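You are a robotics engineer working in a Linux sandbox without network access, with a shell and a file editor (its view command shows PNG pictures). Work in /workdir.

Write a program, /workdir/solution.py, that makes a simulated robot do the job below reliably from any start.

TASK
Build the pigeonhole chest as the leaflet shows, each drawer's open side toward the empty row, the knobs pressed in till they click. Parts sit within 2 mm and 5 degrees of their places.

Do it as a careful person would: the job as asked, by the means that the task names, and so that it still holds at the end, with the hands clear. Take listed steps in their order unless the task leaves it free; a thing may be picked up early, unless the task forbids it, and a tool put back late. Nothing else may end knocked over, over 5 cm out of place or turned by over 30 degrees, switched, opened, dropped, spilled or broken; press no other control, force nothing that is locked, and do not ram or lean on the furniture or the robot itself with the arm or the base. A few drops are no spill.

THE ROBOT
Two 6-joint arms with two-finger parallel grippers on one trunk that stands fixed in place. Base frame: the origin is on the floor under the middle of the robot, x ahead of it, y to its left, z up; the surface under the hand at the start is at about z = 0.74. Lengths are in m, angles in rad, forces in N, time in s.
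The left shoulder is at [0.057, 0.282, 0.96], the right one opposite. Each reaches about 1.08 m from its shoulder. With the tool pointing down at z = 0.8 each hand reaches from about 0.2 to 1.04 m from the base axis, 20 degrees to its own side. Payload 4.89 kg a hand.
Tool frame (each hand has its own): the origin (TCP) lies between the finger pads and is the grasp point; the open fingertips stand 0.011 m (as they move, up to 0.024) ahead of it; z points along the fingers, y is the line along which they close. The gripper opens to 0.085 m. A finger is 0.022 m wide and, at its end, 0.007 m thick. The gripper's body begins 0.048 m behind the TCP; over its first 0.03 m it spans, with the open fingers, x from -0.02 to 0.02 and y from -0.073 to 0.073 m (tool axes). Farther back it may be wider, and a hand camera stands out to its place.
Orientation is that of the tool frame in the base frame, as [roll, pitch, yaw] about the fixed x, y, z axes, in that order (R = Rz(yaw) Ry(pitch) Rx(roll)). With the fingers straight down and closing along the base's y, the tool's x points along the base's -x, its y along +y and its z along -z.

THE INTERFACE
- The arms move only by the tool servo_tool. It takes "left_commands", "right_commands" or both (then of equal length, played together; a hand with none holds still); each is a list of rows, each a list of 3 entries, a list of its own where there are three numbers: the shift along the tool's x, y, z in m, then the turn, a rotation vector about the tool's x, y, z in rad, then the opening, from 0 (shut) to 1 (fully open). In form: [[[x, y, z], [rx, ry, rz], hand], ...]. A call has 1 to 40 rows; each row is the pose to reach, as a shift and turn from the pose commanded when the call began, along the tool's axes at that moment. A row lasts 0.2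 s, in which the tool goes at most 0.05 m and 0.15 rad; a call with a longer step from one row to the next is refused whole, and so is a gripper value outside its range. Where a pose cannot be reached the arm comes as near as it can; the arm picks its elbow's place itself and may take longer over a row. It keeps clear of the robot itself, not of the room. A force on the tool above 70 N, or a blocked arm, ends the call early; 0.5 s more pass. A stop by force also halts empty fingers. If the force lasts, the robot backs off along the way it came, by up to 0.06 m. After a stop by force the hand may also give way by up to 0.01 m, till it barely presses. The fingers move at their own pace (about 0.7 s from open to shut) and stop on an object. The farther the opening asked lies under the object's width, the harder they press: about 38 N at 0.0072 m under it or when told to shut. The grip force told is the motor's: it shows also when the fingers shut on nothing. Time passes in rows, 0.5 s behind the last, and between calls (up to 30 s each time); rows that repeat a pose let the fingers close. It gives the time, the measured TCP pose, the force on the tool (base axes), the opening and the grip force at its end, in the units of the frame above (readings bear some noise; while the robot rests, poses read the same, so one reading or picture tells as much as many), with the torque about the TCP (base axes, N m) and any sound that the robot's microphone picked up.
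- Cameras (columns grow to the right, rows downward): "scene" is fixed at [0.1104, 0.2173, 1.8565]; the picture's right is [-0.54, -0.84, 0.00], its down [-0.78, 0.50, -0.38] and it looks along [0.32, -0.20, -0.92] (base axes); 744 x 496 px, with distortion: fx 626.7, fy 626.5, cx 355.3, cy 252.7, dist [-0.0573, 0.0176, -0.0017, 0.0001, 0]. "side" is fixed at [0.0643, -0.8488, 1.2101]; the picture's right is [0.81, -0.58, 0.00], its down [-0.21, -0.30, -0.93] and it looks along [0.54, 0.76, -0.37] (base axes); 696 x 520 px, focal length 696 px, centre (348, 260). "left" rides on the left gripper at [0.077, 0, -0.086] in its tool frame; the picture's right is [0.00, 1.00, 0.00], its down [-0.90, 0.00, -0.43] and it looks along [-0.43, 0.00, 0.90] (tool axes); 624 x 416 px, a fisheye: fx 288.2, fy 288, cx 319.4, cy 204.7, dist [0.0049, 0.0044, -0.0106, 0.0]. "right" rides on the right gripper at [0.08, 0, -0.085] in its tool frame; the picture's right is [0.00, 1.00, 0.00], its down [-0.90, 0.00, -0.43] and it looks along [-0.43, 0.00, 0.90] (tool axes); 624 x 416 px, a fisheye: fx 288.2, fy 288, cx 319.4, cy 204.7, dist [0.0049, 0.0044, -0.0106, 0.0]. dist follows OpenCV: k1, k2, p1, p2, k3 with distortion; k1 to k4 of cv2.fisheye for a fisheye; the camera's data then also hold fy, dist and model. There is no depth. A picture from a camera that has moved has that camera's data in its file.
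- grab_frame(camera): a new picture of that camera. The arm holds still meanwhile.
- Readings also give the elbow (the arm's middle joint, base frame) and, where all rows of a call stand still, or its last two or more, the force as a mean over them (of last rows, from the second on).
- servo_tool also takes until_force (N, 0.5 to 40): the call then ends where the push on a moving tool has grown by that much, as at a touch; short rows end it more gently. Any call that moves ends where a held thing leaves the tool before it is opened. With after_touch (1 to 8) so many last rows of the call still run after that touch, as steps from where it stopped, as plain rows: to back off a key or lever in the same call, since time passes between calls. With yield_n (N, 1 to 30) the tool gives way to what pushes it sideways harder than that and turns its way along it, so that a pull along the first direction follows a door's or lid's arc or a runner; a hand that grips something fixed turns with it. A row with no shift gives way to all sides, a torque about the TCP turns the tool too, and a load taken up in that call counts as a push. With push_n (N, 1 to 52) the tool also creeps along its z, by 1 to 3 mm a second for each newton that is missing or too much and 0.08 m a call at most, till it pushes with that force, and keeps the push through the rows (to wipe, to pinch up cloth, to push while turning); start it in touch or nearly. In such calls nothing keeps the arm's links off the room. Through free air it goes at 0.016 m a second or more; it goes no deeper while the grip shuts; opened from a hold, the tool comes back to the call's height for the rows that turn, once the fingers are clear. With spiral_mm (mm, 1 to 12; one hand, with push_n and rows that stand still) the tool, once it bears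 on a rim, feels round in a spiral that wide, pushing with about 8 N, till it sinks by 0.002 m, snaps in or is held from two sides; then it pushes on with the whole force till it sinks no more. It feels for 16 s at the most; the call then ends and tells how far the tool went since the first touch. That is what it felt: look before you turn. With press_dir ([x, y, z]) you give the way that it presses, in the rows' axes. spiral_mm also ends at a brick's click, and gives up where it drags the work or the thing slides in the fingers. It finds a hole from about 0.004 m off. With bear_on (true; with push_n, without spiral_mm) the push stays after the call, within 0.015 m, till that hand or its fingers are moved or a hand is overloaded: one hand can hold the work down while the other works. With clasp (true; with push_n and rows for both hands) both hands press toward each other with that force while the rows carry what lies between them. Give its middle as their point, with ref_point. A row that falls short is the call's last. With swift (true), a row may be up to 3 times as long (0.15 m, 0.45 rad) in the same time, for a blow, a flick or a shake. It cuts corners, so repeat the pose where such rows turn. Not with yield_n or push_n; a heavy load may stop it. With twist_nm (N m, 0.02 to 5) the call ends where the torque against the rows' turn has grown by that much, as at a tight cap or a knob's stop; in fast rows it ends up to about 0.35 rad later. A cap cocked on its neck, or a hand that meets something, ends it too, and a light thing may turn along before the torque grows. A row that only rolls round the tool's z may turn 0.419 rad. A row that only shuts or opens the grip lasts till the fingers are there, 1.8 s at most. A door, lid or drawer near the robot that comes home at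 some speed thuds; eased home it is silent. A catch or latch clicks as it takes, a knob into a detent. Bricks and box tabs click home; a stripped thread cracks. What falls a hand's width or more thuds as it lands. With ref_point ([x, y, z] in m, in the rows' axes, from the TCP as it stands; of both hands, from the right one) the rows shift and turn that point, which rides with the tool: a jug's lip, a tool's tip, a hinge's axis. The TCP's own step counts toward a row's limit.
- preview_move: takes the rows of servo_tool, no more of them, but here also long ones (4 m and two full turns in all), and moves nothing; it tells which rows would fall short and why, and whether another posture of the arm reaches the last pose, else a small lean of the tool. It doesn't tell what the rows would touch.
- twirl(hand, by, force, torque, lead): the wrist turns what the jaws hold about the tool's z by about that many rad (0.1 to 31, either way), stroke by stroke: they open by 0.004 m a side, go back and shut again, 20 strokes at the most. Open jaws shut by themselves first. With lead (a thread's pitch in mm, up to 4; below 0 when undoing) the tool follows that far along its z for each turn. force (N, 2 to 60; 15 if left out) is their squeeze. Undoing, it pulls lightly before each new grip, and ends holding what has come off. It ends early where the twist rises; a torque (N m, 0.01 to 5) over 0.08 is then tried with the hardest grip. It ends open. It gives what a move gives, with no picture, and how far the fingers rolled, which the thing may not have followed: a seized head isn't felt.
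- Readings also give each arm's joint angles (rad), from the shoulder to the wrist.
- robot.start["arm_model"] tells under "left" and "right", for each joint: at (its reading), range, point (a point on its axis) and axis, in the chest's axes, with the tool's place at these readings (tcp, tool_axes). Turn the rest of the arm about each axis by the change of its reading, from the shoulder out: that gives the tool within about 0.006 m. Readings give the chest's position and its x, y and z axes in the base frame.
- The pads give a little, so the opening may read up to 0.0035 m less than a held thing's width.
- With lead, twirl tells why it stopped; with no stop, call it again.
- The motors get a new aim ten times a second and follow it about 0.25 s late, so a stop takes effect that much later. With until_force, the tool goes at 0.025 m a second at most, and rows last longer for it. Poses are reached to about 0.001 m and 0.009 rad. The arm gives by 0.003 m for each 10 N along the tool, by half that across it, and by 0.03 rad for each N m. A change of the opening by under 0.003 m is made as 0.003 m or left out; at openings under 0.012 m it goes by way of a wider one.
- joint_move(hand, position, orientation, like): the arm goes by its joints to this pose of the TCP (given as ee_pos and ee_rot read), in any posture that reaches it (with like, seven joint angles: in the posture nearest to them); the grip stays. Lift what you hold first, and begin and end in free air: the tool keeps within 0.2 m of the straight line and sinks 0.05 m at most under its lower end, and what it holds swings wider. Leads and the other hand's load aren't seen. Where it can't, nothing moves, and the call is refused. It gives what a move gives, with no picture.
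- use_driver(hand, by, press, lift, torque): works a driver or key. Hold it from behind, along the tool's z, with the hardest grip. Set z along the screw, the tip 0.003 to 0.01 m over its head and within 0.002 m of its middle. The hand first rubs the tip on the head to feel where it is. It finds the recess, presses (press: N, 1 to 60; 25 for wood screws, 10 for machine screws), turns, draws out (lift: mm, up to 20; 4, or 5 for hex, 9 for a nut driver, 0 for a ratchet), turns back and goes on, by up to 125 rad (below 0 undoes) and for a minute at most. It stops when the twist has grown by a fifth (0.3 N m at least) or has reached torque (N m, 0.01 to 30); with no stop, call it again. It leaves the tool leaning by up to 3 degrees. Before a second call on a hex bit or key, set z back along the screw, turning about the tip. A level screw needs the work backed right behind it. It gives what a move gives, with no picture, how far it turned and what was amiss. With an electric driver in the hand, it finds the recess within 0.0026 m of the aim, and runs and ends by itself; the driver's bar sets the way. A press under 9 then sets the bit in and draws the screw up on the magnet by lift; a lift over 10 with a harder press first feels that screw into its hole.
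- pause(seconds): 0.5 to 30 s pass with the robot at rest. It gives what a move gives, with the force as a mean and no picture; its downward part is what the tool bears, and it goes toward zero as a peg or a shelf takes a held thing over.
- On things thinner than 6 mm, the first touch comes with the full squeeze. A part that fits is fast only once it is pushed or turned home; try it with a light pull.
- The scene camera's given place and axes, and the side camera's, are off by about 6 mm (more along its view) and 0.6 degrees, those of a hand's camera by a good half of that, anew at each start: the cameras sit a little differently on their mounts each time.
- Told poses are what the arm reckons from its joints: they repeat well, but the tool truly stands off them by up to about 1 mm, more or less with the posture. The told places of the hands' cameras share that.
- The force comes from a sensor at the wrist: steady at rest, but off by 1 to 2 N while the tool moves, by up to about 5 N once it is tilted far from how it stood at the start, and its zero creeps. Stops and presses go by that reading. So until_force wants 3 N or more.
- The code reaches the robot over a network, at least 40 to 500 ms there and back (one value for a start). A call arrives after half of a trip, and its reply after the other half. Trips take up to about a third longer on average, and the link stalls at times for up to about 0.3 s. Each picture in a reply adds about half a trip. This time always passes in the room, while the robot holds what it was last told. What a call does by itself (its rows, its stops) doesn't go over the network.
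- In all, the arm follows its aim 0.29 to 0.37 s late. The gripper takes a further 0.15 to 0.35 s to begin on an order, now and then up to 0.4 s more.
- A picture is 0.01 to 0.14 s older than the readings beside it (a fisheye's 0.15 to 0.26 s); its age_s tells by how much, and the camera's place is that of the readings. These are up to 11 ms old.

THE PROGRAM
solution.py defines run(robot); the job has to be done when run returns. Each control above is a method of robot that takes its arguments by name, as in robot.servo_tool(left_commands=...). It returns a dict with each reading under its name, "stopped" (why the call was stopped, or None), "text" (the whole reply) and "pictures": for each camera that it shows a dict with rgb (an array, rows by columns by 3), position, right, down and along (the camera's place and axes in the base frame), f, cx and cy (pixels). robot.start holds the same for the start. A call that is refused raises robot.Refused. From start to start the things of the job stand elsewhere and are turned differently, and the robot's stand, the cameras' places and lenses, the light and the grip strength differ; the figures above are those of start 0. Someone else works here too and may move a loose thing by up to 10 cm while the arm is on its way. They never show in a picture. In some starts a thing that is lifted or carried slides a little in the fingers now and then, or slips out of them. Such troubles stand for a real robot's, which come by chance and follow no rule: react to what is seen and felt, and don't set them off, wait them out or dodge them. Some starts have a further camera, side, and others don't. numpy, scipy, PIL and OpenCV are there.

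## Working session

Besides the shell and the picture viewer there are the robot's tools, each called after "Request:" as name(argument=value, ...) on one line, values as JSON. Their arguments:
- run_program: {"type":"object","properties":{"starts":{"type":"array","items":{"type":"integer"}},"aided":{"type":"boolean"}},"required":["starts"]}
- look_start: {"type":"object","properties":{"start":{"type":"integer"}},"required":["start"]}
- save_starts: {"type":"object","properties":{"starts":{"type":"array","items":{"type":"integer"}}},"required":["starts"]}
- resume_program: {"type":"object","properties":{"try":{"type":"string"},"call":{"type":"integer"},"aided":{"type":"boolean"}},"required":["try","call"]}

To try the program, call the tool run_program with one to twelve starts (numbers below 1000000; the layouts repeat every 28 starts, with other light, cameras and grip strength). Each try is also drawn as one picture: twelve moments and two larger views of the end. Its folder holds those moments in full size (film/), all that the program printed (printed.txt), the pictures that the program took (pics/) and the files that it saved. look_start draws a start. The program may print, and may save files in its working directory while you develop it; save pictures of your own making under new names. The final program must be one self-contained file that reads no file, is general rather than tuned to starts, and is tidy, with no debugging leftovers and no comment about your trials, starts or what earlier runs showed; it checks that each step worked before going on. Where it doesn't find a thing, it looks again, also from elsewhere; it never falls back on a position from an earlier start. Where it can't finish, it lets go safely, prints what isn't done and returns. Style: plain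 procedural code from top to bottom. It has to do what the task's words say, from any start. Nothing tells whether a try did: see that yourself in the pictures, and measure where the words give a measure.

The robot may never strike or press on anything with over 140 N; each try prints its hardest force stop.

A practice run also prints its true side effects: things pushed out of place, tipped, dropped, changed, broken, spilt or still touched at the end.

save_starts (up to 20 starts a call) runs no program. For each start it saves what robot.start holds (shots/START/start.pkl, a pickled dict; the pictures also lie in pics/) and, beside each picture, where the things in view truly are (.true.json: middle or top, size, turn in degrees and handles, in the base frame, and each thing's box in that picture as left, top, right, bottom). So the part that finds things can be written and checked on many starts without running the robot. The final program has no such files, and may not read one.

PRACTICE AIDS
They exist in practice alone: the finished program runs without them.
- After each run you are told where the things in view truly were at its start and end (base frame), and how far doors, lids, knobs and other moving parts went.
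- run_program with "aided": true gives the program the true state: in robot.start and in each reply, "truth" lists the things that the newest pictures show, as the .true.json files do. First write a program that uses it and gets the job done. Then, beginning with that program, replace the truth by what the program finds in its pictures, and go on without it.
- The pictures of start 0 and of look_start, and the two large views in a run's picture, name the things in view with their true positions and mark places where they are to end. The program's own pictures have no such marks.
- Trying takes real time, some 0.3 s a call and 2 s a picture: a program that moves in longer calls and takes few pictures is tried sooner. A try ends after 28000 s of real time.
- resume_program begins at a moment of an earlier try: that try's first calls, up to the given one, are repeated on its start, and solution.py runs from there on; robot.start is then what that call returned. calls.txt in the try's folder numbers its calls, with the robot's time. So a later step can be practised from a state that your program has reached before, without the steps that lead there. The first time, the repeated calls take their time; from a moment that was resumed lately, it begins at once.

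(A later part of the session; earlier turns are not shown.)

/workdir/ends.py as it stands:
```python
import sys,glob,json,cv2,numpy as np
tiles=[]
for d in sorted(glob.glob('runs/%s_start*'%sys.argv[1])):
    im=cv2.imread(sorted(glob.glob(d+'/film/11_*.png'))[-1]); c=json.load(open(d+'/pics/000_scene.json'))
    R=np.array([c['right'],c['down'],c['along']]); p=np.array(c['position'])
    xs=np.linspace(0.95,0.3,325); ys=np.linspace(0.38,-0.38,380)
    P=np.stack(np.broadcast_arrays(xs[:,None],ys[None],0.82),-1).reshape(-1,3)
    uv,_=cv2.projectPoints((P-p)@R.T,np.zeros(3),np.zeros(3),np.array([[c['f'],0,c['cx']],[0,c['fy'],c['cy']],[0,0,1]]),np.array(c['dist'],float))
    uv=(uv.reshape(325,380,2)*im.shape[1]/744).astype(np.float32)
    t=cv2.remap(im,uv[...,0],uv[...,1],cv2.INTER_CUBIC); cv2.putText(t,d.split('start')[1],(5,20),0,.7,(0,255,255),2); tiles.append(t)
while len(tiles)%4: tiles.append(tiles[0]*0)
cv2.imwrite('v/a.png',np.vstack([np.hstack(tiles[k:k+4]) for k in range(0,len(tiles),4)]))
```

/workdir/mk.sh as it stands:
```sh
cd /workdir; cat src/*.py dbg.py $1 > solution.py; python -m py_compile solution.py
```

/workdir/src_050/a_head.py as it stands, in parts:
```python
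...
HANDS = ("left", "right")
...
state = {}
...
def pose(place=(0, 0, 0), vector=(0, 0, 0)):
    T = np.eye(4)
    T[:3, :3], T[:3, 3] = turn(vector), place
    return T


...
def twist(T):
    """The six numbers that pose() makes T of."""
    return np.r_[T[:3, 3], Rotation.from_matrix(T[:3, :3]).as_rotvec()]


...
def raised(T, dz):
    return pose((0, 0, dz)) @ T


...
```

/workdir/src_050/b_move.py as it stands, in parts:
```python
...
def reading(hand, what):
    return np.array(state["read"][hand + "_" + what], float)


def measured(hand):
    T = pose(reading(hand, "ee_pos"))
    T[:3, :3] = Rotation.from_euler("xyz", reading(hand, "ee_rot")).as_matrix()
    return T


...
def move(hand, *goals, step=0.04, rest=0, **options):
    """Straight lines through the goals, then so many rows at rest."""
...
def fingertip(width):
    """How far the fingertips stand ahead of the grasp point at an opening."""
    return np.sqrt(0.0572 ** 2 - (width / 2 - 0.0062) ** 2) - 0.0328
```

View /workdir/v/a.png

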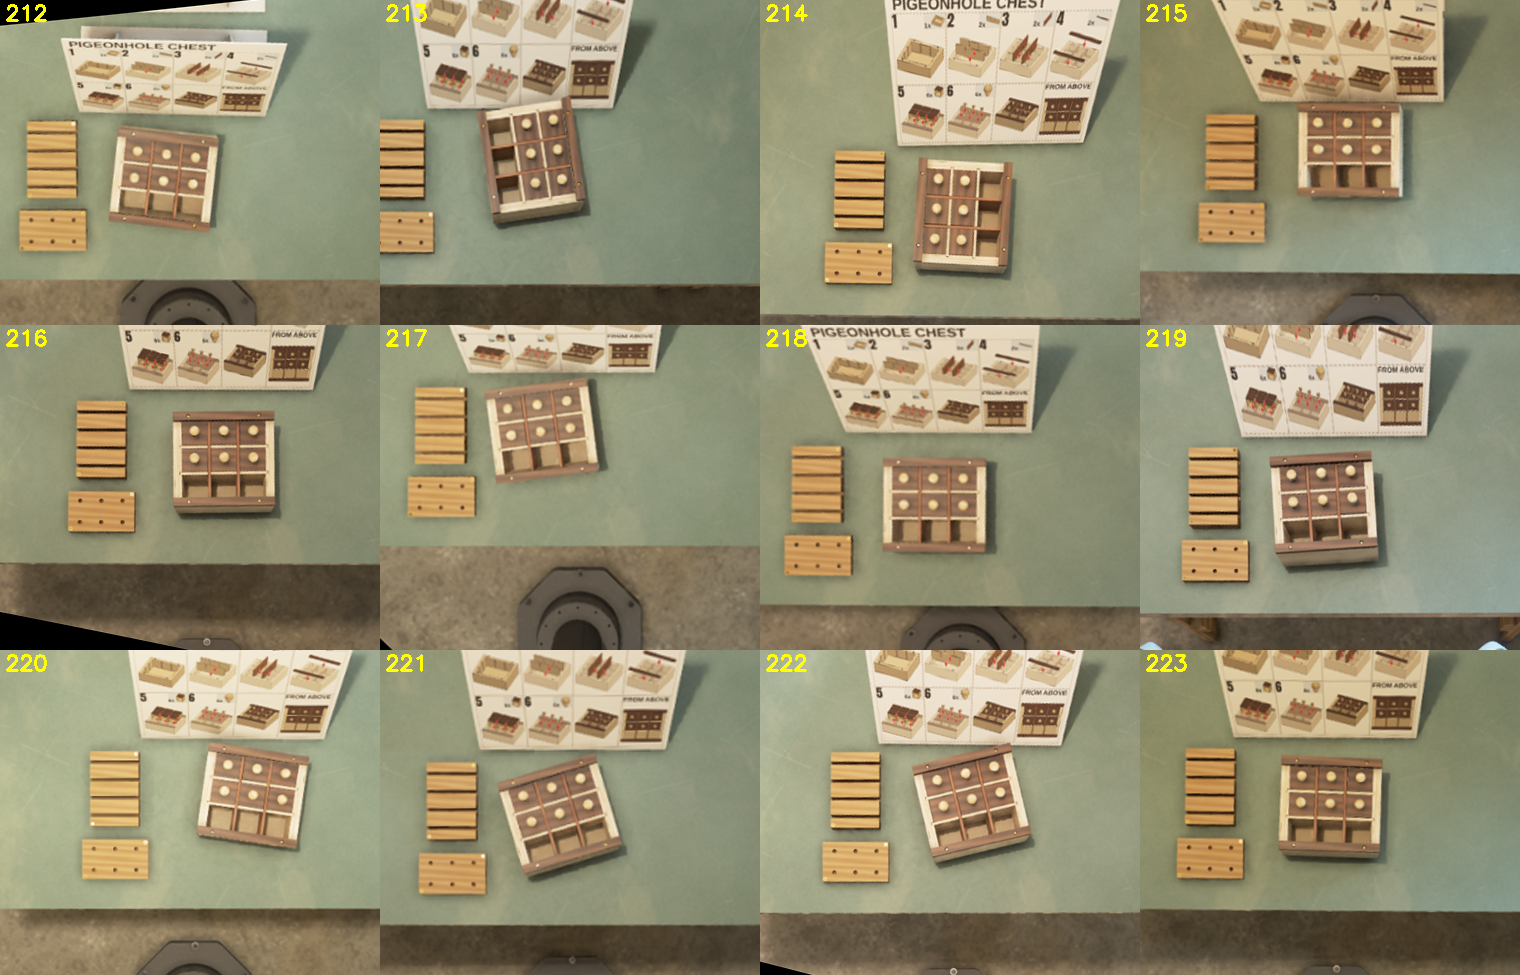

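Request:
run_program(starts=[224,225,226,227,228,229,230,231,232,233,234,235])

```text
start 224: the program ran to its end; ended at 1668 s after 628 calls; force stops 0; side effects: none; picture: runs/051_start224/film.png
truly, at the start (base frame, m): pigeonhole case middle [0.596, 0.059, 0.782], turned -89.0 degrees; slotted shelf middle [0.56, 0.32, 0.781], turned -90.0 degrees; slotted shelf middle [0.6, 0.32, 0.781], turned -90.0 degrees; slotted upright middle [0.64, 0.32, 0.781], turned -90.0 degrees; slotted upright middle [0.68, 0.32, 0.781], turned -90.0 degrees; small drawer middle [0.636, -0.28, 0.775], turned -167.0 degrees; small drawer middle [0.547, -0.129, 0.775], turned -122.0 degrees; small drawer middle [0.445, -0.123, 0.775], turned -35.0 degrees; small drawer middle [0.673, -0.124, 0.775], turned 108.0 degrees; small drawer middle [0.537, -0.316, 0.775], turned -178.0 degrees; small drawer middle [0.717, -0.413, 0.775], turned 95.0 degrees; edge strip middle [0.45, 0.085, 0.745], turned -96.0 degrees; edge strip middle [0.441, -0.3, 0.745], turned -89.0 degrees; maple knob middle [0.384, 0.161, 0.75], turned -52.0 degrees; maple knob middle [0.509, 0.426, 0.75], turned -63.0 degrees; maple knob middle [0.396, 0.217, 0.75], turned -83.0 degrees
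truly, at the end (base frame, m): pigeonhole case middle [0.596, 0.059, 0.782], turned -89.0 degrees; slotted shelf middle [0.624, 0.059, 0.781], turned 91.0 degrees; slotted shelf middle [0.568, 0.059, 0.781], turned 91.0 degrees; slotted upright middle [0.596, 0.028, 0.781], turned -179.0 degrees; slotted upright middle [0.595, 0.09, 0.781], turned -179.0 degrees; small drawer middle [0.595, 0.058, 0.781], turned -89.0 degrees; small drawer middle [0.651, 0.122, 0.781], turned -89.0 degrees; small drawer middle [0.652, 0.06, 0.781], turned -89.0 degrees; small drawer middle [0.595, 0.121, 0.781], turned -89.0 degrees; small drawer middle [0.596, -0.003, 0.781], turned -89.0 degrees; small drawer middle [0.653, -0.003, 0.781], turned -89.0 degrees; edge strip middle [0.506, 0.058, 0.821], turned -89.0 degrees; edge strip middle [0.686, 0.06, 0.821], turned -89.0 degrees; maple knob middle [0.595, 0.121, 0.823], turned -142.0 degrees; maple knob middle [0.652, 0.06, 0.823], turned 138.0 degrees; maple knob middle [0.595, 0.058, 0.823], turned -102.0 degrees

start 225: the program ran to its end; ended at 482 s after 187 calls; force stops 0; side effects: none; picture: runs/051_start225/film.png
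truly, at the start (base frame, m): pigeonhole case middle [0.675, -0.05, 0.782], turned -90.0 degrees; slotted shelf middle [0.66, 0.22, 0.781], turned -90.0 degrees; slotted shelf middle [0.7, 0.22, 0.781], turned -90.0 degrees; slotted upright middle [0.74, 0.22, 0.781], turned -90.0 degrees; slotted upright middle [0.78, 0.22, 0.781], turned -90.0 degrees; small drawer middle [0.587, -0.239, 0.775], turned 32.0 degrees; small drawer middle [0.578, -0.374, 0.775], turned 86.0 degrees; small drawer middle [0.63, -0.484, 0.775], turned -141.0 degrees; small drawer middle [0.697, -0.389, 0.775], turned -11.0 degrees; small drawer middle [0.745, -0.506, 0.775], turned -17.0 degrees; small drawer middle [0.745, -0.235, 0.775], turned -82.0 degrees; edge strip middle [0.458, 0.084, 0.745], turned 88.0 degrees; edge strip middle [0.501, -0.281, 0.745], turned -82.0 degrees; maple knob middle [0.617, 0.192, 0.75], turned 124.0 degrees; maple knob middle [0.522, -0.132, 0.75], turned 3.0 degrees; maple knob middle [0.54, 0.099, 0.75], turned 35.0 degrees
truly, at the end (base frame, m): pigeonhole case middle [0.675, -0.05, 0.782], turned -90.0 degrees; slotted shelf middle [0.703, -0.05, 0.781], turned -90.0 degrees; slotted shelf middle [0.647, -0.05, 0.781], turned -90.0 degrees; slotted upright middle [0.676, -0.081, 0.781], turned 0.0 degrees; slotted upright middle [0.675, -0.019, 0.781], turned 0.0 degrees; small drawer middle [0.587, -0.239, 0.775], turned 32.0 degrees; small drawer middle [0.578, -0.374, 0.775], turned 86.0 degrees; small drawer middle [0.63, -0.484, 0.775], turned -141.0 degrees; small drawer middle [0.697, -0.389, 0.775], turned -11.0 degrees; small drawer middle [0.745, -0.506, 0.775], turned -17.0 degrees; small drawer middle [0.745, -0.235, 0.775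], turned -82.0 degrees; edge strip middle [0.765, -0.05, 0.821], turned 90.0 degrees; edge strip middle [0.501, -0.281, 0.745], turned -82.0 degrees; maple knob middle [0.617, 0.192, 0.75], turned 124.0 degrees; maple knob middle [0.522, -0.132, 0.75], turned 3.0 degrees; maple knob middle [0.54, 0.099, 0.75], turned 35.0 degrees
Not finished: the strip does not sit right. Still to fit: 2 x strip, 6 x drawer, 6 x knob.

start 226: the program ran to its end; ended at 1821 s after 616 calls; force stops 0; side effects: none; picture: runs/051_start226/film.png
truly, at the start (base frame, m): pigeonhole case middle [0.525, 0.05, 0.782], turned -90.0 degrees; slotted shelf middle [0.51, 0.32, 0.781], turned -90.0 degrees; slotted shelf middle [0.55, 0.32, 0.781], turned -90.0 degrees; slotted upright middle [0.59, 0.32, 0.781], turned -90.0 degrees; slotted upright middle [0.63, 0.32, 0.781], turned -90.0 degrees; small drawer middle [0.65, -0.246, 0.775], turned 164.0 degrees; small drawer middle [0.361, -0.047, 0.775], turned -13.0 degrees; small drawer middle [0.492, -0.412, 0.775], turned -134.0 degrees; small drawer middle [0.538, -0.133, 0.775], turned 158.0 degrees; small drawer middle [0.432, -0.186, 0.775], turned -90.0 degrees; small drawer middle [0.651, -0.434, 0.775], turned 159.0 degrees; edge strip middle [0.379, 0.128, 0.745], turned -100.0 degrees; edge strip middle [0.387, -0.362, 0.745], turned -72.0 degrees; maple knob middle [0.459, 0.497, 0.75], turned -163.0 degrees; maple knob middle [0.583, 0.44, 0.75], turned 5.0 degrees; maple knob middle [0.35, 0.33, 0.75], turned 40.0 degrees
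truly, at the end (base frame, m): pigeonhole case middle [0.526, 0.05, 0.782], turned -90.0 degrees; slotted shelf middle [0.553, 0.05, 0.781], turned 90.0 degrees; slotted shelf middle [0.497, 0.05, 0.781], turned 90.0 degrees; slotted upright middle [0.525, 0.019, 0.781], turned 180.0 degrees; slotted upright middle [0.525, 0.081, 0.781], turned -180.0 degrees; small drawer middle [0.526, 0.113, 0.781], turned -90.0 degrees; small drawer middle [0.525, -0.011, 0.781], turned -90.0 degrees; small drawer middle [0.582, 0.051, 0.781], turned -90.0 degrees; small drawer middle [0.581, -0.012, 0.781], turned -90.0 degrees; small drawer middle [0.582, 0.113, 0.781], turned -90.0 degrees; small drawer middle [0.525, 0.05, 0.781], turned -90.0 degrees; edge strip middle [0.436, 0.05, 0.821], turned -90.0 degrees; edge strip middle [0.616, 0.05, 0.821], turned 90.0 degrees; maple knob middle [0.581, -0.012, 0.823], turned 135.0 degrees; maple knob middle [0.582, 0.051, 0.823], turned 132.0 degrees; maple knob middle [0.525, 0.05, 0.823], turned 100.0 degrees

start 227: the program ran to its end; ended at 1876 s after 670 calls; force stops 0; side effects: none; picture: runs/051_start227/film.png
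truly, at the start (base frame, m): pigeonhole case middle [0.675, -0.05, 0.782], turned -90.0 degrees; slotted shelf middle [0.66, 0.22, 0.781], turned -90.0 degrees; slotted shelf middle [0.7, 0.22, 0.781], turned -90.0 degrees; slotted upright middle [0.74, 0.22, 0.781], turned -90.0 degrees; slotted upright middle [0.78, 0.22, 0.781], turned -90.0 degrees; small drawer middle [0.785, -0.295, 0.775], turned 88.0 degrees; small drawer middle [0.611, -0.328, 0.775], turned -6.0 degrees; small drawer middle [0.59, -0.535, 0.775], turned 96.0 degrees; small drawer middle [0.885, -0.411, 0.775], turned -39.0 degrees; small drawer middle [0.637, -0.43, 0.775], turned 122.0 degrees; small drawer middle [0.687, -0.55, 0.775], turned -10.0 degrees; edge strip middle [0.54, -0.049, 0.745], turned -94.0 degrees; edge strip middle [0.642, -0.222, 0.745], turned -3.0 degrees; maple knob middle [0.488, -0.052, 0.75], turned 87.0 degrees; maple knob middle [0.772, 0.087, 0.75], turned 162.0 degrees; maple knob middle [0.649, 0.094, 0.75], turned 80.0 degrees
truly, at the end (base frame, m): pigeonhole case middle [0.675, -0.051, 0.782], turned -90.0 degrees; slotted shelf middle [0.703, -0.051, 0.781], turned -90.0 degrees; slotted shelf middle [0.646, -0.051, 0.781], turned -90.0 degrees; slotted upright middle [0.674, -0.082, 0.781], turned 0.0 degrees; slotted upright middle [0.675, -0.02, 0.781], turned 0.0 degrees; small drawer middle [0.674, 0.011, 0.781], turned -90.0 degrees; small drawer middle [0.674, -0.052, 0.781], turned -90.0 degrees; small drawer middle [0.73, 0.011, 0.781], turned -90.0 degrees; small drawer middle [0.674, -0.113, 0.781], turned -90.0 degrees; small drawer middle [0.73, -0.051, 0.781], turned -90.0 degrees; small drawer middle [0.731, -0.114, 0.781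], turned -90.0 degrees; edge strip middle [0.765, -0.052, 0.821], turned -90.0 degrees; edge strip middle [0.585, -0.051, 0.821], turned 90.0 degrees; maple knob middle [0.73, -0.051, 0.823], turned 131.0 degrees; maple knob middle [0.674, -0.113, 0.823], turned 160.0 degrees; maple knob middle [0.674, -0.052, 0.823], turned -115.0 degrees

start 228: the program ran to its end; ended at 1658 s after 645 calls; force stops 0; side effects: none; picture: runs/051_start228/film.png
truly, at the start (base frame, m): pigeonhole case middle [0.601, -0.026, 0.782], turned -173.0 degrees; slotted shelf middle [0.56, 0.22, 0.781], turned -90.0 degrees; slotted shelf middle [0.6, 0.22, 0.781], turned -90.0 degrees; slotted upright middle [0.64, 0.22, 0.781], turned -90.0 degrees; slotted upright middle [0.68, 0.22, 0.781], turned -90.0 degrees; small drawer middle [0.435, -0.227, 0.775], turned -134.0 degrees; small drawer middle [0.439, -0.401, 0.775], turned 155.0 degrees; small drawer middle [0.556, -0.308, 0.775], turned -93.0 degrees; small drawer middle [0.673, -0.192, 0.775], turned 124.0 degrees; small drawer middle [0.722, -0.344, 0.775], turned 40.0 degrees; small drawer middle [0.591, -0.408, 0.775], turned 137.0 degrees; edge strip middle [0.445, -0.024, 0.745], turned -97.0 degrees; edge strip middle [0.477, -0.5, 0.745], turned -2.0 degrees; maple knob middle [0.418, 0.305, 0.753], turned 101.0 degrees; maple knob middle [0.427, 0.389, 0.75], turned 138.0 degrees; maple knob middle [0.526, 0.129, 0.75], turned 77.0 degrees
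truly, at the end (base frame, m): pigeonhole case middle [0.601, -0.026, 0.782], turned -173.0 degrees; slotted shelf middle [0.605, -0.053, 0.781], turned -173.0 degrees; slotted shelf middle [0.598, 0.002, 0.781], turned -173.0 degrees; slotted upright middle [0.571, -0.03, 0.781], turned -83.0 degrees; slotted upright middle [0.632, -0.022, 0.781], turned -83.0 degrees; small drawer middle [0.67, -0.073, 0.781], turned -173.0 degrees; small drawer middle [0.601, -0.025, 0.781], turned -173.0 degrees; small drawer middle [0.54, -0.033, 0.781], turned -173.0 degrees; small drawer middle [0.608, -0.081, 0.781], turned -172.0 degrees; small drawer middle [0.547, -0.089, 0.781], turned -173.0 degrees; small drawer middle [0.663, -0.018, 0.781], turned -173.0 degrees; edge strip middle [0.589, 0.063, 0.821], turned -173.0 degrees; edge strip middle [0.614, -0.116, 0.821], turned 7.0 degrees; maple knob middle [0.547, -0.089, 0.823], turned 133.0 degrees; maple knob middle [0.67, -0.073, 0.823], turned 140.0 degrees; maple knob middle [0.54, -0.033, 0.823], turned -131.0 degrees
Trouble with the drawer: the part is not where it was.

start 229: the program ran to its end; ended at 1808 s after 645 calls; force stops 0; side effects: none; picture: runs/051_start229/film.png
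truly, at the start (base frame, m): pigeonhole case middle [0.568, 0.058, 0.782], turned -90.0 degrees; slotted shelf middle [0.56, 0.32, 0.781], turned -90.0 degrees; slotted shelf middle [0.6, 0.32, 0.781], turned -90.0 degrees; slotted upright middle [0.64, 0.32, 0.781], turned -90.0 degrees; slotted upright middle [0.68, 0.32, 0.781], turned -90.0 degrees; small drawer middle [0.613, -0.16, 0.775], turned -161.0 degrees; small drawer middle [0.445, -0.455, 0.775], turned -75.0 degrees; small drawer middle [0.494, -0.153, 0.775], turned -98.0 degrees; small drawer middle [0.544, -0.267, 0.775], turned -146.0 degrees; small drawer middle [0.733, -0.234, 0.775], turned -33.0 degrees; small drawer middle [0.596, -0.37, 0.775], turned -151.0 degrees; edge strip middle [0.362, 0.077, 0.745], turned -86.0 degrees; edge strip middle [0.411, -0.158, 0.745], turned -74.0 degrees; maple knob middle [0.434, 0.162, 0.75], turned 98.0 degrees; maple knob middle [0.639, 0.205, 0.75], turned 125.0 degrees; maple knob middle [0.423, 0.006, 0.75], turned -37.0 degrees
truly, at the end (base frame, m): pigeonhole case middle [0.567, 0.057, 0.782], turned -90.0 degrees; slotted shelf middle [0.596, 0.057, 0.781], turned 90.0 degrees; slotted shelf middle [0.539, 0.057, 0.781], turned 90.0 degrees; slotted upright middle [0.567, 0.026, 0.781], turned -180.0 degrees; slotted upright middle [0.567, 0.088, 0.781], turned -180.0 degrees; small drawer middle [0.568, 0.057, 0.781], turned -90.0 degrees; small drawer middle [0.623, 0.057, 0.781], turned -90.0 degrees; small drawer middle [0.623, 0.119, 0.781], turned -90.0 degrees; small drawer middle [0.567, 0.119, 0.781], turned -90.0 degrees; small drawer middle [0.567, -0.005, 0.781], turned -90.0 degrees; small drawer middle [0.623, -0.005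, 0.781], turned -90.0 degrees; edge strip middle [0.658, 0.057, 0.821], turned -90.0 degrees; edge strip middle [0.477, 0.057, 0.821], turned -90.0 degrees; maple knob middle [0.568, 0.057, 0.823], turned -161.0 degrees; maple knob middle [0.567, -0.005, 0.823], turned 147.0 degrees; maple knob middle [0.623, 0.057, 0.823], turned -137.0 degrees

start 230: the program ran to its end; ended at 1787 s after 678 calls; force stops 0; side effects: none; picture: runs/051_start230/film.png
truly, at the start (base frame, m): pigeonhole case middle [0.575, 0.0, 0.782], turned -90.0 degrees; slotted shelf middle [0.56, 0.27, 0.781], turned -90.0 degrees; slotted shelf middle [0.6, 0.27, 0.781], turned -90.0 degrees; slotted upright middle [0.64, 0.27, 0.781], turned -90.0 degrees; slotted upright middle [0.68, 0.27, 0.781], turned -90.0 degrees; small drawer middle [0.555, -0.202, 0.775], turned -145.0 degrees; small drawer middle [0.694, -0.402, 0.775], turned -162.0 degrees; small drawer middle [0.595, -0.293, 0.775], turned 42.0 degrees; small drawer middle [0.493, -0.302, 0.775], turned -111.0 degrees; small drawer middle [0.496, -0.435, 0.775], turned -153.0 degrees; small drawer middle [0.677, -0.168, 0.775], turned -12.0 degrees; edge strip middle [0.378, -0.185, 0.745], turned 82.0 degrees; edge strip middle [0.432, -0.353, 0.745], turned 91.0 degrees; maple knob middle [0.663, 0.142, 0.75], turned 10.0 degrees; maple knob middle [0.44, 0.366, 0.75], turned -145.0 degrees; maple knob middle [0.427, 0.415, 0.75], turned -109.0 degrees
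truly, at the end (base frame, m): pigeonhole case middle [0.574, 0.0, 0.782], turned -90.0 degrees; slotted shelf middle [0.602, 0.0, 0.781], turned -90.0 degrees; slotted shelf middle [0.546, 0.0, 0.781], turned -90.0 degrees; slotted upright middle [0.574, -0.031, 0.781], turned 0.0 degrees; slotted upright middle [0.574, 0.031, 0.781], turned 0.0 degrees; small drawer middle [0.574, 0.062, 0.781], turned -90.0 degrees; small drawer middle [0.574, 0.001, 0.781], turned -90.0 degrees; small drawer middle [0.63, -0.061, 0.781], turned -90.0 degrees; small drawer middle [0.63, 0.062, 0.781], turned -90.0 degrees; small drawer middle [0.63, 0.0, 0.781], turned -90.0 degrees; small drawer middle [0.574, -0.062, 0.781], turned -90.0 degrees; edge strip middle [0.665, 0.0, 0.821], turned 90.0 degrees; edge strip middle [0.484, 0.0, 0.821], turned -90.0 degrees; maple knob middle [0.574, -0.062, 0.823], turned 115.0 degrees; maple knob middle [0.63, 0.0, 0.823], turned 99.0 degrees; maple knob middle [0.63, 0.062, 0.823], turned 135.0 degrees

start 231: the program ran to its end; ended at 1573 s after 627 calls; force stops 0; side effects: none; picture: runs/051_start231/film.png
truly, at the start (base frame, m): pigeonhole case middle [0.734, 0.058, 0.782], turned -177.0 degrees; slotted shelf middle [0.71, 0.32, 0.781], turned -90.0 degrees; slotted shelf middle [0.75, 0.32, 0.781], turned -90.0 degrees; slotted upright middle [0.79, 0.32, 0.781], turned -90.0 degrees; slotted upright middle [0.83, 0.32, 0.781], turned -90.0 degrees; small drawer middle [0.686, -0.141, 0.775], turned -54.0 degrees; small drawer middle [0.836, -0.139, 0.775], turned 76.0 degrees; small drawer middle [0.947, -0.207, 0.775], turned -103.0 degrees; small drawer middle [0.699, -0.421, 0.775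], turned -149.0 degrees; small drawer middle [0.779, -0.274, 0.775], turned -151.0 degrees; small drawer middle [0.797, -0.453, 0.775], turned -19.0 degrees; edge strip middle [0.555, 0.052, 0.745], turned -99.0 degrees; edge strip middle [0.587, -0.231, 0.745], turned -77.0 degrees; maple knob middle [0.536, 0.192, 0.75], turned 98.0 degrees; maple knob middle [0.675, 0.199, 0.75], turned 26.0 degrees; maple knob middle [0.585, 0.197, 0.75], turned 1.0 degrees
truly, at the end (base frame, m): pigeonhole case middle [0.734, 0.057, 0.782], turned -177.0 degrees; slotted shelf middle [0.735, 0.03, 0.781], turned -177.0 degrees; slotted shelf middle [0.732, 0.086, 0.781], turned -177.0 degrees; slotted upright middle [0.703, 0.056, 0.781], turned 93.0 degrees; slotted upright middle [0.765, 0.059, 0.781], turned 93.0 degrees; small drawer middle [0.799, 0.004, 0.781], turned -177.0 degrees; small drawer middle [0.675, -0.001, 0.781], turned -177.0 degrees; small drawer middle [0.672, 0.055, 0.781], turned -177.0 degrees; small drawer middle [0.737, 0.002, 0.781], turned -177.0 degrees; small drawer middle [0.796, 0.061, 0.781], turned -177.0 degrees; small drawer middle [0.733, 0.058, 0.781], turned -177.0 degrees; edge strip middle [0.729, 0.147, 0.821], turned 3.0 degrees; edge strip middle [0.738, -0.033, 0.821], turned 3.0 degrees; maple knob middle [0.796, 0.061, 0.823], turned 139.0 degrees; maple knob middle [0.672, 0.055, 0.823], turned 166.0 degrees; maple knob middle [0.737, 0.002, 0.823], turned 139.0 degrees

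start 232: the program ran to its end; ended at 2022 s after 788 calls; force stops 0; side effects: none; picture: runs/051_start232/film.png
truly, at the start (base frame, m): pigeonhole case middle [0.583, 0.093, 0.782], turned -90.0 degrees; slotted shelf middle [0.56, 0.37, 0.781], turned -90.0 degrees; slotted shelf middle [0.6, 0.37, 0.781], turned -90.0 degrees; slotted upright middle [0.64, 0.37, 0.781], turned -90.0 degrees; slotted upright middle [0.68, 0.37, 0.781], turned -90.0 degrees; small drawer middle [0.752, -0.258, 0.775], turned 18.0 degrees; small drawer middle [0.49, -0.069, 0.775], turned 170.0 degrees; small drawer middle [0.707, -0.161, 0.775], turned -23.0 degrees; small drawer middle [0.604, -0.064, 0.775], turned 160.0 degrees; small drawer middle [0.536, -0.158, 0.775], turned -173.0 degrees; small drawer middle [0.746, -0.366, 0.775], turned -171.0 degrees; edge strip middle [0.442, 0.165, 0.745], turned -89.0 degrees; edge strip middle [0.46, -0.309, 0.745], turned -52.0 degrees; maple knob middle [0.49, 0.536, 0.75], turned 20.0 degrees; maple knob middle [0.604, 0.539, 0.75], turned 163.0 degrees; maple knob middle [0.523, 0.262, 0.75], turned -107.0 degrees
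truly, at the end (base frame, m): pigeonhole case middle [0.582, 0.092, 0.782], turned -90.0 degrees; slotted shelf middle [0.611, 0.092, 0.781], turned 90.0 degrees; slotted shelf middle [0.554, 0.092, 0.781], turned 90.0 degrees; slotted upright middle [0.582, 0.061, 0.781], turned 180.0 degrees; slotted upright middle [0.583, 0.124, 0.781], turned 180.0 degrees; small drawer middle [0.582, 0.031, 0.781], turned -90.0 degrees; small drawer middle [0.639, 0.154, 0.781], turned -90.0 degrees; small drawer middle [0.638, 0.03, 0.781], turned -90.0 degrees; small drawer middle [0.638, 0.092, 0.781], turned -90.0 degrees; small drawer middle [0.582, 0.154, 0.781], turned -90.0 degrees; small drawer middle [0.582, 0.092, 0.781], turned -90.0 degrees; edge strip middle [0.492, 0.092, 0.821], turned -90.0 degrees; edge strip middle [0.673, 0.092, 0.821], turned 90.0 degrees; maple knob middle [0.582, 0.031, 0.823], turned 101.0 degrees; maple knob middle [0.639, 0.154, 0.823], turned 137.0 degrees; maple knob middle [0.582, 0.092, 0.823], turned -143.0 degrees
Trouble with the drawer: the part is not where it was.
Trouble with the knob: the part would not go in.

start 233: the program ran to its end; ended at 1760 s after 646 calls; force stops 0; side effects: none; picture: runs/051_start233/film.png
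truly, at the start (base frame, m): pigeonhole case middle [0.69, -0.081, 0.782], turned -83.0 degrees; slotted shelf middle [0.66, 0.17, 0.781], turned -90.0 degrees; slotted shelf middle [0.7, 0.17, 0.781], turned -90.0 degrees; slotted upright middle [0.74, 0.17, 0.781], turned -90.0 degrees; slotted upright middle [0.78, 0.17, 0.781], turned -90.0 degrees; small drawer middle [0.799, -0.416, 0.775], turned -94.0 degrees; small drawer middle [0.56, -0.548, 0.775], turned 135.0 degrees; small drawer middle [0.765, -0.622, 0.775], turned 143.0 degrees; small drawer middle [0.668, -0.272, 0.775], turned 12.0 degrees; small drawer middle [0.677, -0.42, 0.775], turned -105.0 degrees; small drawer middle [0.561, -0.252, 0.775], turned 89.0 degrees; edge strip middle [0.531, -0.039, 0.745], turned -78.0 degrees; edge strip middle [0.488, -0.326, 0.745], turned -96.0 degrees; maple knob middle [0.679, 0.344, 0.75], turned 120.0 degrees; maple knob middle [0.609, 0.069, 0.75], turned 3.0 degrees; maple knob middle [0.54, 0.348, 0.75], turned -32.0 degrees
truly, at the end (base frame, m): pigeonhole case middle [0.69, -0.082, 0.782], turned -83.0 degrees; slotted shelf middle [0.718, -0.079, 0.781], turned -83.0 degrees; slotted shelf middle [0.662, -0.086, 0.781], turned -83.0 degrees; slotted upright middle [0.694, -0.113, 0.781], turned 7.0 degrees; slotted upright middle [0.686, -0.051, 0.781], turned 7.0 degrees; small drawer middle [0.753, -0.137, 0.781], turned -83.0 degrees; small drawer middle [0.682, -0.021, 0.781], turned -83.0 degrees; small drawer middle [0.697, -0.144, 0.781], turned -83.0 degrees; small drawer middle [0.69, -0.083, 0.781], turned -83.0 degrees; small drawer middle [0.746, -0.076, 0.781], turned -83.0 degrees; small drawer middle [0.738, -0.014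, 0.781], turned -83.0 degrees; edge strip middle [0.601, -0.093, 0.821], turned -83.0 degrees; edge strip middle [0.78, -0.071, 0.821], turned -83.0 degrees; maple knob middle [0.746, -0.076, 0.823], turned 142.0 degrees; maple knob middle [0.682, -0.021, 0.823], turned 159.0 degrees; maple knob middle [0.753, -0.137, 0.823], turned 144.0 degrees

start 234: the program ran to its end; ended at 1736 s after 614 calls; force stops 0; side effects: none; picture: runs/051_start234/film.png
truly, at the start (base frame, m): pigeonhole case middle [0.676, 0.07, 0.782], turned -93.0 degrees; slotted shelf middle [0.66, 0.37, 0.781], turned -90.0 degrees; slotted shelf middle [0.7, 0.37, 0.781], turned -90.0 degrees; slotted upright middle [0.74, 0.37, 0.781], turned -90.0 degrees; slotted upright middle [0.78, 0.37, 0.781], turned -90.0 degrees; small drawer middle [0.664, -0.108, 0.775], turned -76.0 degrees; small drawer middle [0.861, -0.205, 0.775], turned -18.0 degrees; small drawer middle [0.708, -0.248, 0.775], turned 9.0 degrees; small drawer middle [0.85, -0.287, 0.775], turned -64.0 degrees; small drawer middle [0.588, -0.224, 0.775], turned 91.0 degrees; small drawer middle [0.757, -0.378, 0.775], turned -33.0 degrees; edge strip middle [0.502, 0.1, 0.745], turned -116.0 degrees; edge strip middle [0.505, -0.259, 0.745], turned -73.0 degrees; maple knob middle [0.832, 0.366, 0.75], turned 96.0 degrees; maple knob middle [0.612, 0.259, 0.75], turned 154.0 degrees; maple knob middle [0.521, 0.466, 0.75], turned 156.0 degrees
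truly, at the end (base frame, m): pigeonhole case middle [0.677, 0.07, 0.782], turned -93.0 degrees; slotted shelf middle [0.705, 0.068, 0.781], turned 87.0 degrees; slotted shelf middle [0.648, 0.071, 0.781], turned 87.0 degrees; slotted upright middle [0.675, 0.039, 0.781], turned 177.0 degrees; slotted upright middle [0.678, 0.101, 0.781], turned 177.0 degrees; small drawer middle [0.732, 0.067, 0.781], turned -93.0 degrees; small drawer middle [0.673, 0.008, 0.781], turned -93.0 degrees; small drawer middle [0.677, 0.07, 0.781], turned -93.0 degrees; small drawer middle [0.73, 0.005, 0.781], turned -93.0 degrees; small drawer middle [0.736, 0.129, 0.781], turned -93.0 degrees; small drawer middle [0.68, 0.132, 0.781], turned -93.0 degrees; edge strip middle [0.767, 0.065, 0.821], turned -93.0 degrees; edge strip middle [0.587, 0.074, 0.821], turned 87.0 degrees; maple knob middle [0.68, 0.132, 0.823], turned 149.0 degrees; maple knob middle [0.677, 0.07, 0.823], turned 107.0 degrees; maple knob middle [0.732, 0.067, 0.823], turned 10.0 degrees

start 235: the program ran to its end; ended at 1638 s after 613 calls; force stops 0; side effects: none; picture: runs/051_start235/film.png
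truly, at the start (base frame, m): pigeonhole case middle [0.71, -0.019, 0.782], turned -96.0 degrees; slotted shelf middle [0.66, 0.27, 0.781], turned -90.0 degrees; slotted shelf middle [0.7, 0.27, 0.781], turned -90.0 degrees; slotted upright middle [0.74, 0.27, 0.781], turned -90.0 degrees; slotted upright middle [0.78, 0.27, 0.781], turned -90.0 degrees; small drawer middle [0.786, -0.245, 0.775], turned 157.0 degrees; small drawer middle [0.559, -0.189, 0.775], turned -80.0 degrees; small drawer middle [0.623, -0.431, 0.775], turned -76.0 degrees; small drawer middle [0.687, -0.198, 0.775], turned 73.0 degrees; small drawer middle [0.854, -0.409, 0.775], turned -144.0 degrees; small drawer middle [0.589, -0.343, 0.775], turned -119.0 degrees; edge strip middle [0.486, -0.002, 0.745], turned -92.0 degrees; edge strip middle [0.492, -0.408, 0.745], turned 102.0 degrees; maple knob middle [0.743, 0.419, 0.75], turned 62.0 degrees; maple knob middle [0.497, 0.144, 0.75], turned 8.0 degrees; maple knob middle [0.64, 0.14, 0.75], turned -157.0 degrees
truly, at the end (base frame, m): pigeonhole case middle [0.709, -0.02, 0.782], turned -96.0 degrees; slotted shelf middle [0.737, -0.023, 0.781], turned -96.0 degrees; slotted shelf middle [0.681, -0.017, 0.781], turned -96.0 degrees; slotted upright middle [0.706, -0.051, 0.781], turned -6.0 degrees; slotted upright middle [0.713, 0.011, 0.781], turned -6.0 degrees; small drawer middle [0.702, -0.082, 0.781], turned -97.0 degrees; small drawer middle [0.772, 0.035, 0.781], turned -96.0 degrees; small drawer middle [0.757, -0.088, 0.781], turned -96.0 degrees; small drawer middle [0.716, 0.042, 0.781], turned -97.0 degrees; small drawer middle [0.709, -0.019, 0.781], turned -96.0 degrees; small drawer middle [0.765, -0.026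, 0.781], turned -96.0 degrees; edge strip middle [0.799, -0.03, 0.821], turned -96.0 degrees; edge strip middle [0.619, -0.01, 0.821], turned -96.0 degrees; maple knob middle [0.716, 0.042, 0.823], turned 131.0 degrees; maple knob middle [0.765, -0.026, 0.823], turned 130.0 degrees; maple knob middle [0.757, -0.088, 0.823], turned 127.0 degrees
```

```bash
cd /workdir; tail -32 runs/051_start225/calls.txt | tr '\n' ';'; ls runs/051_start225/film; cat rs2.py; cat replay.py | head -40; grep -h "PRESSED strip" runs/04[59]*/log.txt | awk '{print $5,$6}' | tr '\n' ';'
```

```text
156 416.0 s servo_tool;157 421.8 s servo_tool;158 421.9 s grab_frame;159 422.0 s grab_frame;160 423.9 s servo_tool;161 424.1 s grab_frame;162 424.2 s grab_frame;163 425.5 s servo_tool;164 434.2 s servo_tool;165 436.6 s servo_tool;166 436.7 s grab_frame;167 436.9 s grab_frame;168 438.6 s servo_tool;169 440.1 s servo_tool;170 441.9 s servo_tool;171 447.6 s servo_tool;172 451.7 s servo_tool;173 453.0 s servo_tool;174 457.2 s servo_tool;175 458.3 s servo_tool;176 460.7 s servo_tool;177 463.1 s servo_tool;178 464.2 s servo_tool;179 465.6 s servo_tool;180 466.8 s servo_tool;181 469.2 s servo_tool;182 471.5 s servo_tool;183 472.6 s servo_tool;184 473.9 s servo_tool;185 475.1 s servo_tool;186 480.2 s servo_tool;187 481.5 s servo_tool;00_0s.png
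01_25s.png
02_48s.png
03_75s.png
04_132s.png
05_167s.png
06_214s.png
07_252s.png
08_300s.png
09_360s.png
10_426s.png
11_482s.png
"""python rs2.py RUN:VIEW ... : builds a solution.py that resumes from any of those views, till the kind at hand is done"""
import sys,pickle,glob,os
states=[]
for a in sys.argv[1:]:
    run,k=a.split(':'); k=int(k)
    v=pickle.load(open(f'runs/{run}/views.pkl','rb'))[k]
    calls=[l for l in open(f'runs/{run}/calls.txt') if 'grab_frame' in l and 'scene' not in l]
    k+=sum(' DROPPED' in l and int(l.split(' v')[1].split()[0])<k for l in open(f'runs/{run}/log.txt'))
    states.append(v['state']); print(run,'call',calls[k][:70].strip())
open('_res.py','w').write('''
_STATES=%r
def build():
    robot=state["robot"]
    S=min(map(_pk.loads,_STATES),key=lambda s:sum(gap(s["aim"][h],measured(h)) for h in HANDS))
    state.update(S); state["robot"]=robot
    state["table"] = np.vstack([state["table"], (1, 0, -state["case"][0, 3] - 0.36)])
    kind=state["to do"][0][0]
    if "scenario" in globals(): return scenario()
    look_again(kind,None,0)
    while state["to do"] and state["to do"][0][0]==kind:
        fit_part(kind)
        state["to do"].pop(0)
def run(robot):
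    state.update(robot=robot, read=robot.pause(seconds=0.5), heard="")
    try:
        try:
            build(); note("DONE")
        except (GiveUp, robot.Refused) as reason:
            note("GIVEUP", reason); free_hands()
        travel("left", PARK["left"])
    except Exception:
        note("CRASH"); _tb.print_exc(file=_log); _log.flush(); print("CRASH")
    finally:
        _pk.dump(_views, open("views.pkl", "wb"))
''' % states + (open(os.environ['SC']).read() if 'SC' in os.environ else ''))
os.system('sh mk.sh _res.py')
"""offline survey of a run made with the final build, from its saved pictures"""
from lib import *
import json
def pictures(run):
    fs=sorted([f for f in glob.glob(f'runs/{run}/pics/*.json') if not f.split('/')[-1].startswith('000')],key=lambda f:int(f.split('/')[-1].split('_')[0]))
    return fs
def load_pic(f):
    d=json.load(open(f)); d['rgb']=cv2.imread(f[:-5]+'.png')[...,::-1].copy(); return d
def view_of(f,opening=0.085):
    hand=f.split('_')[-1][:-5]; p=load_pic(f)
    return make_view(hand,p,{hand:(camera_pose(p)@inv(state['mount'][hand]),opening)})
def offline_survey(run):
    import lib
    old=V('035_start167',0); mount=dict(state['mount'])
    state.update(built=[],fixed=[],loose=[],failed=[],load=None,heard='',mount=mount,mount_error={h:np.eye(4) for h in HANDS})
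    it=iter(pictures(run)); keep=lib.look_at
    lib.look_at=lambda *a,**k: view_of(next(it))
    src_survey(); lib.look_at=keep
    if np.sin(yaw_of(state["case"])) > 0: state["case"] = state["case"] @ flat(0, 0, 0, np.pi)
    state['to do']=leaflet_steps()
def advance(n):
    for _ in range(n):
        kind,slots=state['to do'].pop(0); state['built'].append((kind,slots[0]))
        for one in of_kind(kind)[:1]: forget(one)
0 -0.163;0 -0.163;0 0.03701;0 -0.163;0 -0.263;0 -0.763;0 -0.263;0 -0.563;0 -0.06299;0 -0.163;0 -0.263;0 -0.463;0 -0.163;0 -0.163;0 -0.463;0 0.437;0 -0.163;0 -0.06299;0 -0.563;0 -0.863;0 -0.163;0 -0.163;0 -0.363;0 -0.263;
```

View /workdir/runs/051_start225/film.png

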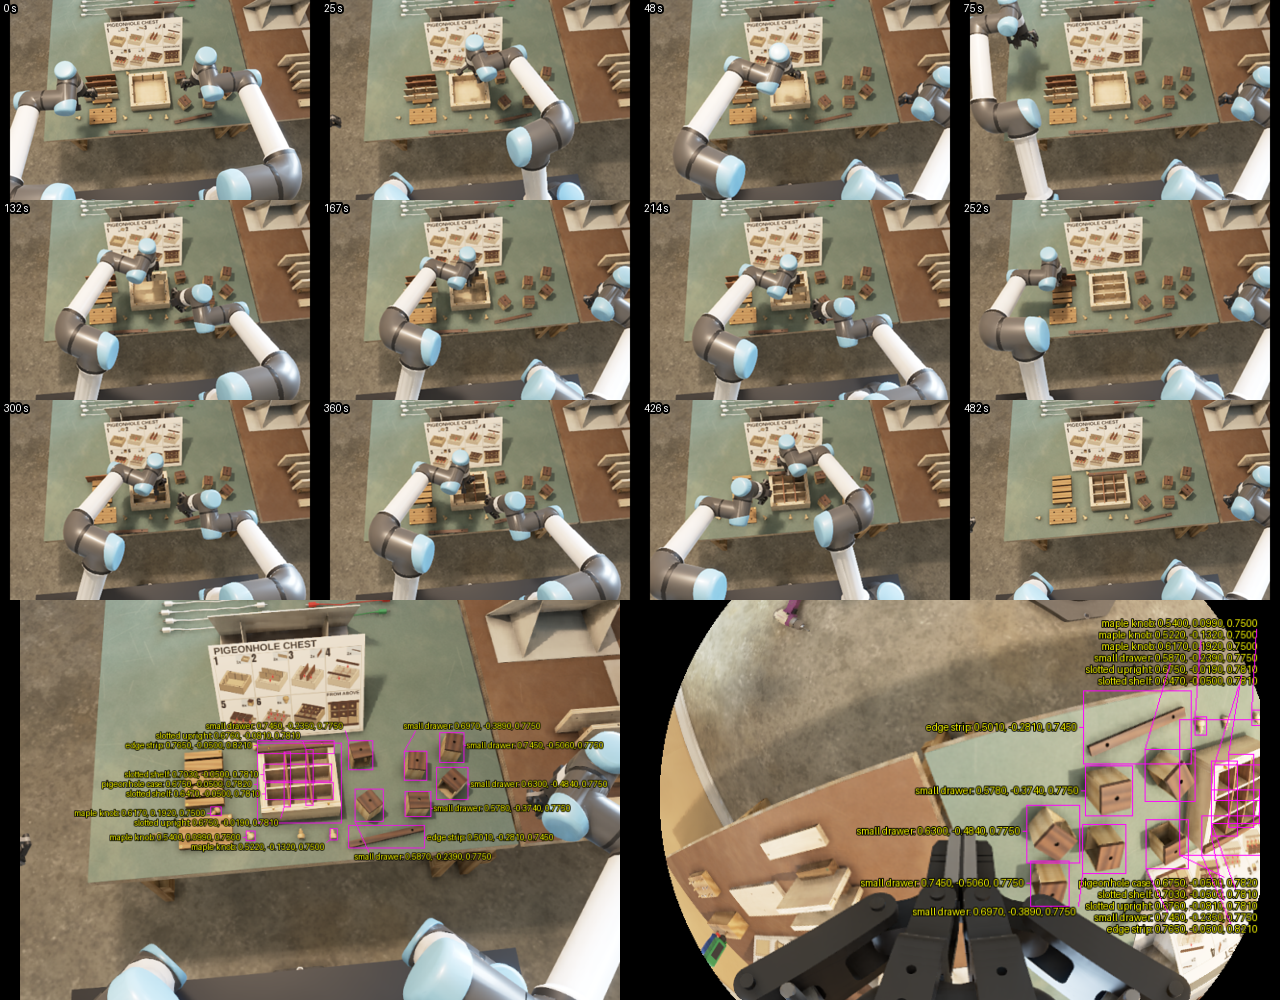

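```bash
cd /workdir; cat src/a_head.py src/b_move.py > solution.py; cat >> solution.py <<'E'
def lower(hand, by, force, step):
    start = state["aim"][hand]
    move(hand, raised(start, -by), step=step, until_force=force, rest=2)
    return start[2, 3] - measured(hand)[2, 3]
def run(robot):
    state.update(robot=robot, read=robot.start, heard="")
    state["aim"] = {hand: measured(hand) for hand in HANDS}
    state["grip"] = {hand: 0.0 for hand in HANDS}
    h = "right"; S = state["aim"][h]; print(twist(S), reading(h,"grip_width"), reading(h,"wrist_force"))
    z0 = 0.826 + fingertip(0)
    for dx, dy in ((0,0),(0,0),(0,0.04),(0,-0.04),(-0.18,0)):
        move(h, pose((dx,dy,0)) @ S, rest=2)
        lower(h, 0.05, 5, 0.002)
        print(dx, dy, round(1000*(measured(h)[2,3]-z0),2), reading(h,"wrist_force"), reading(h,"torque"), reading(h,"grip_width"), state["read"]["stopped"][:150])
        if dx==0 and dy==0: robot.grab_frame(camera="right"); robot.grab_frame(camera="scene")
        move(h, pose((dx,dy,0)) @ S, rest=2)
E
grep -h "PRESSED" runs/0[34]*/log.txt | awk '$5==0{print $4, $6}' | python -c "
import sys,collections,numpy as np
d=collections.defaultdict(list)
for l in sys.stdin: k,v=l.split(); d[k].append(float(v))
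for k,v in d.items(): print(k,len(v),np.round(np.percentile(v,[0,5,50,95,100]),2), np.sort(v)[-5:])"
```

```text
shelf 48 [-1.76 -1.39 -0.66 -0.16 -0.06] [-0.263   -0.163   -0.163   -0.06299 -0.06299]
upright 47 [-1.96 -1.43 -0.76 -0.19  0.14] [-0.363   -0.263   -0.163   -0.06299  0.137  ]
strip 46 [-1.26 -0.84 -0.26  0.04  0.44] [0.03701 0.03701 0.03701 0.03701 0.437  ]
drawer 138 [-1.26 -0.76 -0.36  0.24  0.54] [0.337 0.337 0.437 0.537 0.537]
```

Request:
resume_program(try="051_start225", call=173)

```text
start 225: the program ran to its end; ended at 490 s after 19 calls; force stops 0; side effects: none; picture: runs/052_start225/film.png
truly, at the start (base frame, m): pigeonhole case middle [0.675, -0.05, 0.782], turned -90.0 degrees; slotted shelf middle [0.66, 0.22, 0.781], turned -90.0 degrees; slotted shelf middle [0.7, 0.22, 0.781], turned -90.0 degrees; slotted upright middle [0.74, 0.22, 0.781], turned -90.0 degrees; slotted upright middle [0.78, 0.22, 0.781], turned -90.0 degrees; small drawer middle [0.587, -0.239, 0.775], turned 32.0 degrees; small drawer middle [0.578, -0.374, 0.775], turned 86.0 degrees; small drawer middle [0.63, -0.484, 0.775], turned -141.0 degrees; small drawer middle [0.697, -0.389, 0.775], turned -11.0 degrees; small drawer middle [0.745, -0.506, 0.775], turned -17.0 degrees; small drawer middle [0.745, -0.235, 0.775], turned -82.0 degrees; edge strip middle [0.458, 0.084, 0.745], turned 88.0 degrees; edge strip middle [0.501, -0.281, 0.745], turned -82.0 degrees; maple knob middle [0.617, 0.192, 0.75], turned 124.0 degrees; maple knob middle [0.522, -0.132, 0.75], turned 3.0 degrees; maple knob middle [0.54, 0.099, 0.75], turned 35.0 degrees
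truly, at the end (base frame, m): pigeonhole case middle [0.675, -0.05, 0.782], turned -90.0 degrees; slotted shelf middle [0.703, -0.05, 0.781], turned -90.0 degrees; slotted shelf middle [0.647, -0.05, 0.781], turned -90.0 degrees; slotted upright middle [0.676, -0.081, 0.781], turned 0.0 degrees; slotted upright middle [0.675, -0.019, 0.781], turned 0.0 degrees; small drawer middle [0.587, -0.239, 0.775], turned 32.0 degrees; small drawer middle [0.578, -0.374, 0.775], turned 86.0 degrees; small drawer middle [0.63, -0.484, 0.775], turned -141.0 degrees; small drawer middle [0.697, -0.389, 0.775], turned -11.0 degrees; small drawer middle [0.745, -0.506, 0.775], turned -17.0 degrees; small drawer middle [0.745, -0.235, 0.775], turned -82.0 degrees; edge strip middle [0.765, -0.051, 0.821], turned 90.0 degrees; edge strip middle [0.501, -0.281, 0.745], turned -82.0 degrees; maple knob middle [0.617, 0.192, 0.75], turned 124.0 degrees; maple knob middle [0.522, -0.132, 0.75], turned 3.0 degrees; maple knob middle [0.54, 0.099, 0.75], turned 35.0 degrees
[ 0.7655     -0.0491      0.8796      0.01192641 -3.14155131 -0.00564326] 0.0 [ 0.3 -0.4  0.5]
0 0 1.44 [ 0.1 -0.5  1.5] [0.07 0.02 0.02] 0.0 stopped in row 18 (right hand): the force on the tool changed by as much as was asked; the commanded pose now lies on the row's line, as far along as 
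0 0 1.34 [-0.3 -0.6  0.6] [ 0.08 -0.03  0.01] 0.0 stopped in row 18 (right hand): the force on the tool changed by as much as was asked; the commanded pose now lies on the row's line, as far along as 
0 0.04 1.44 [-0.1 -0.7  1.5] [ 0.11 -0.03  0.02] 0.0 stopped in row 18 (right hand): the force on the tool changed by as much as was asked; the commanded pose now lies on the row's line, as far along as 
0 -0.04 1.34 [-0.2 -0.5  1.4] [ 0.08 -0.06  0.03] 0.0 stopped in row 17 (right hand): the force on the tool changed by as much as was asked; the commanded pose now lies on the row's line, as far along as 
-0.18 0 -9.06 [-0.5 -0.2  0.8] [ 0.01 -0.04  0.  ] 0.0 stopped in row 22 (right hand): the force on the tool changed by as much as was asked; the commanded pose now lies on the row's line, as far along as
```

```bash
cd /workdir; cp final_050.py solution.py
```

```text
(no output)
```

```bash
cd /workdir; grep -h "PRESSED knob" runs/0[234]*/log.txt | awk '{print $5, $6, ($7 ~ /snap|click/)}' | python -c "
import sys,collections,numpy as np
d=collections.defaultdict(list)
for l in sys.stdin: f,v,s=l.split(); d[f,s].append(float(v))
for k,v in sorted(d.items()): print(k,len(v),np.round(np.percentile(v,[0,5,50,95,100]),2), np.sort(v)[-5:])"
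grep -h "PRESSED" runs/0[1234]*/log.txt | awk '$4!="knob" && $6>1.0' | head -20
echo; grep -H "find case" runs/0[234]*/log.txt | awk '{print $(NF-6), $1}' | sort -n | head -12 | tr '\n' ';'; grep -h "find case" runs/0[234]*/log.txt | wc -l;  grep -h "find case" runs/049*/log.txt
```

```text
('25', '1') 379 [-3.16 -1.67 -1.16 -0.46 -0.26] [-0.363 -0.363 -0.363 -0.363 -0.263]

0.5303 runs/021_start136/log.txt:2229;0.533 runs/021_start136/log.txt:2342;0.5333 runs/021_start136/log.txt:2878;0.5336 runs/021_start136/log.txt:1790;0.5352 runs/021_start136/log.txt:3606;0.5375 runs/024_start2/log.txt:1998;0.5384 runs/021_start136/log.txt:3709;0.5403 runs/024_start0/log.txt:2140;0.5435 runs/021_start136/log.txt:2560;0.5442 runs/021_start136/log.txt:3817;0.5447 runs/024_start2/log.txt:1262;0.5456 runs/021_start136/log.txt:3500;372
1211 v148 find case 0.6066 [0.5 0.2 -0.3 11.9 1.6 2.8]
```

```bash
cd /workdir; python ends.py 051
```

```text
(no output)
```

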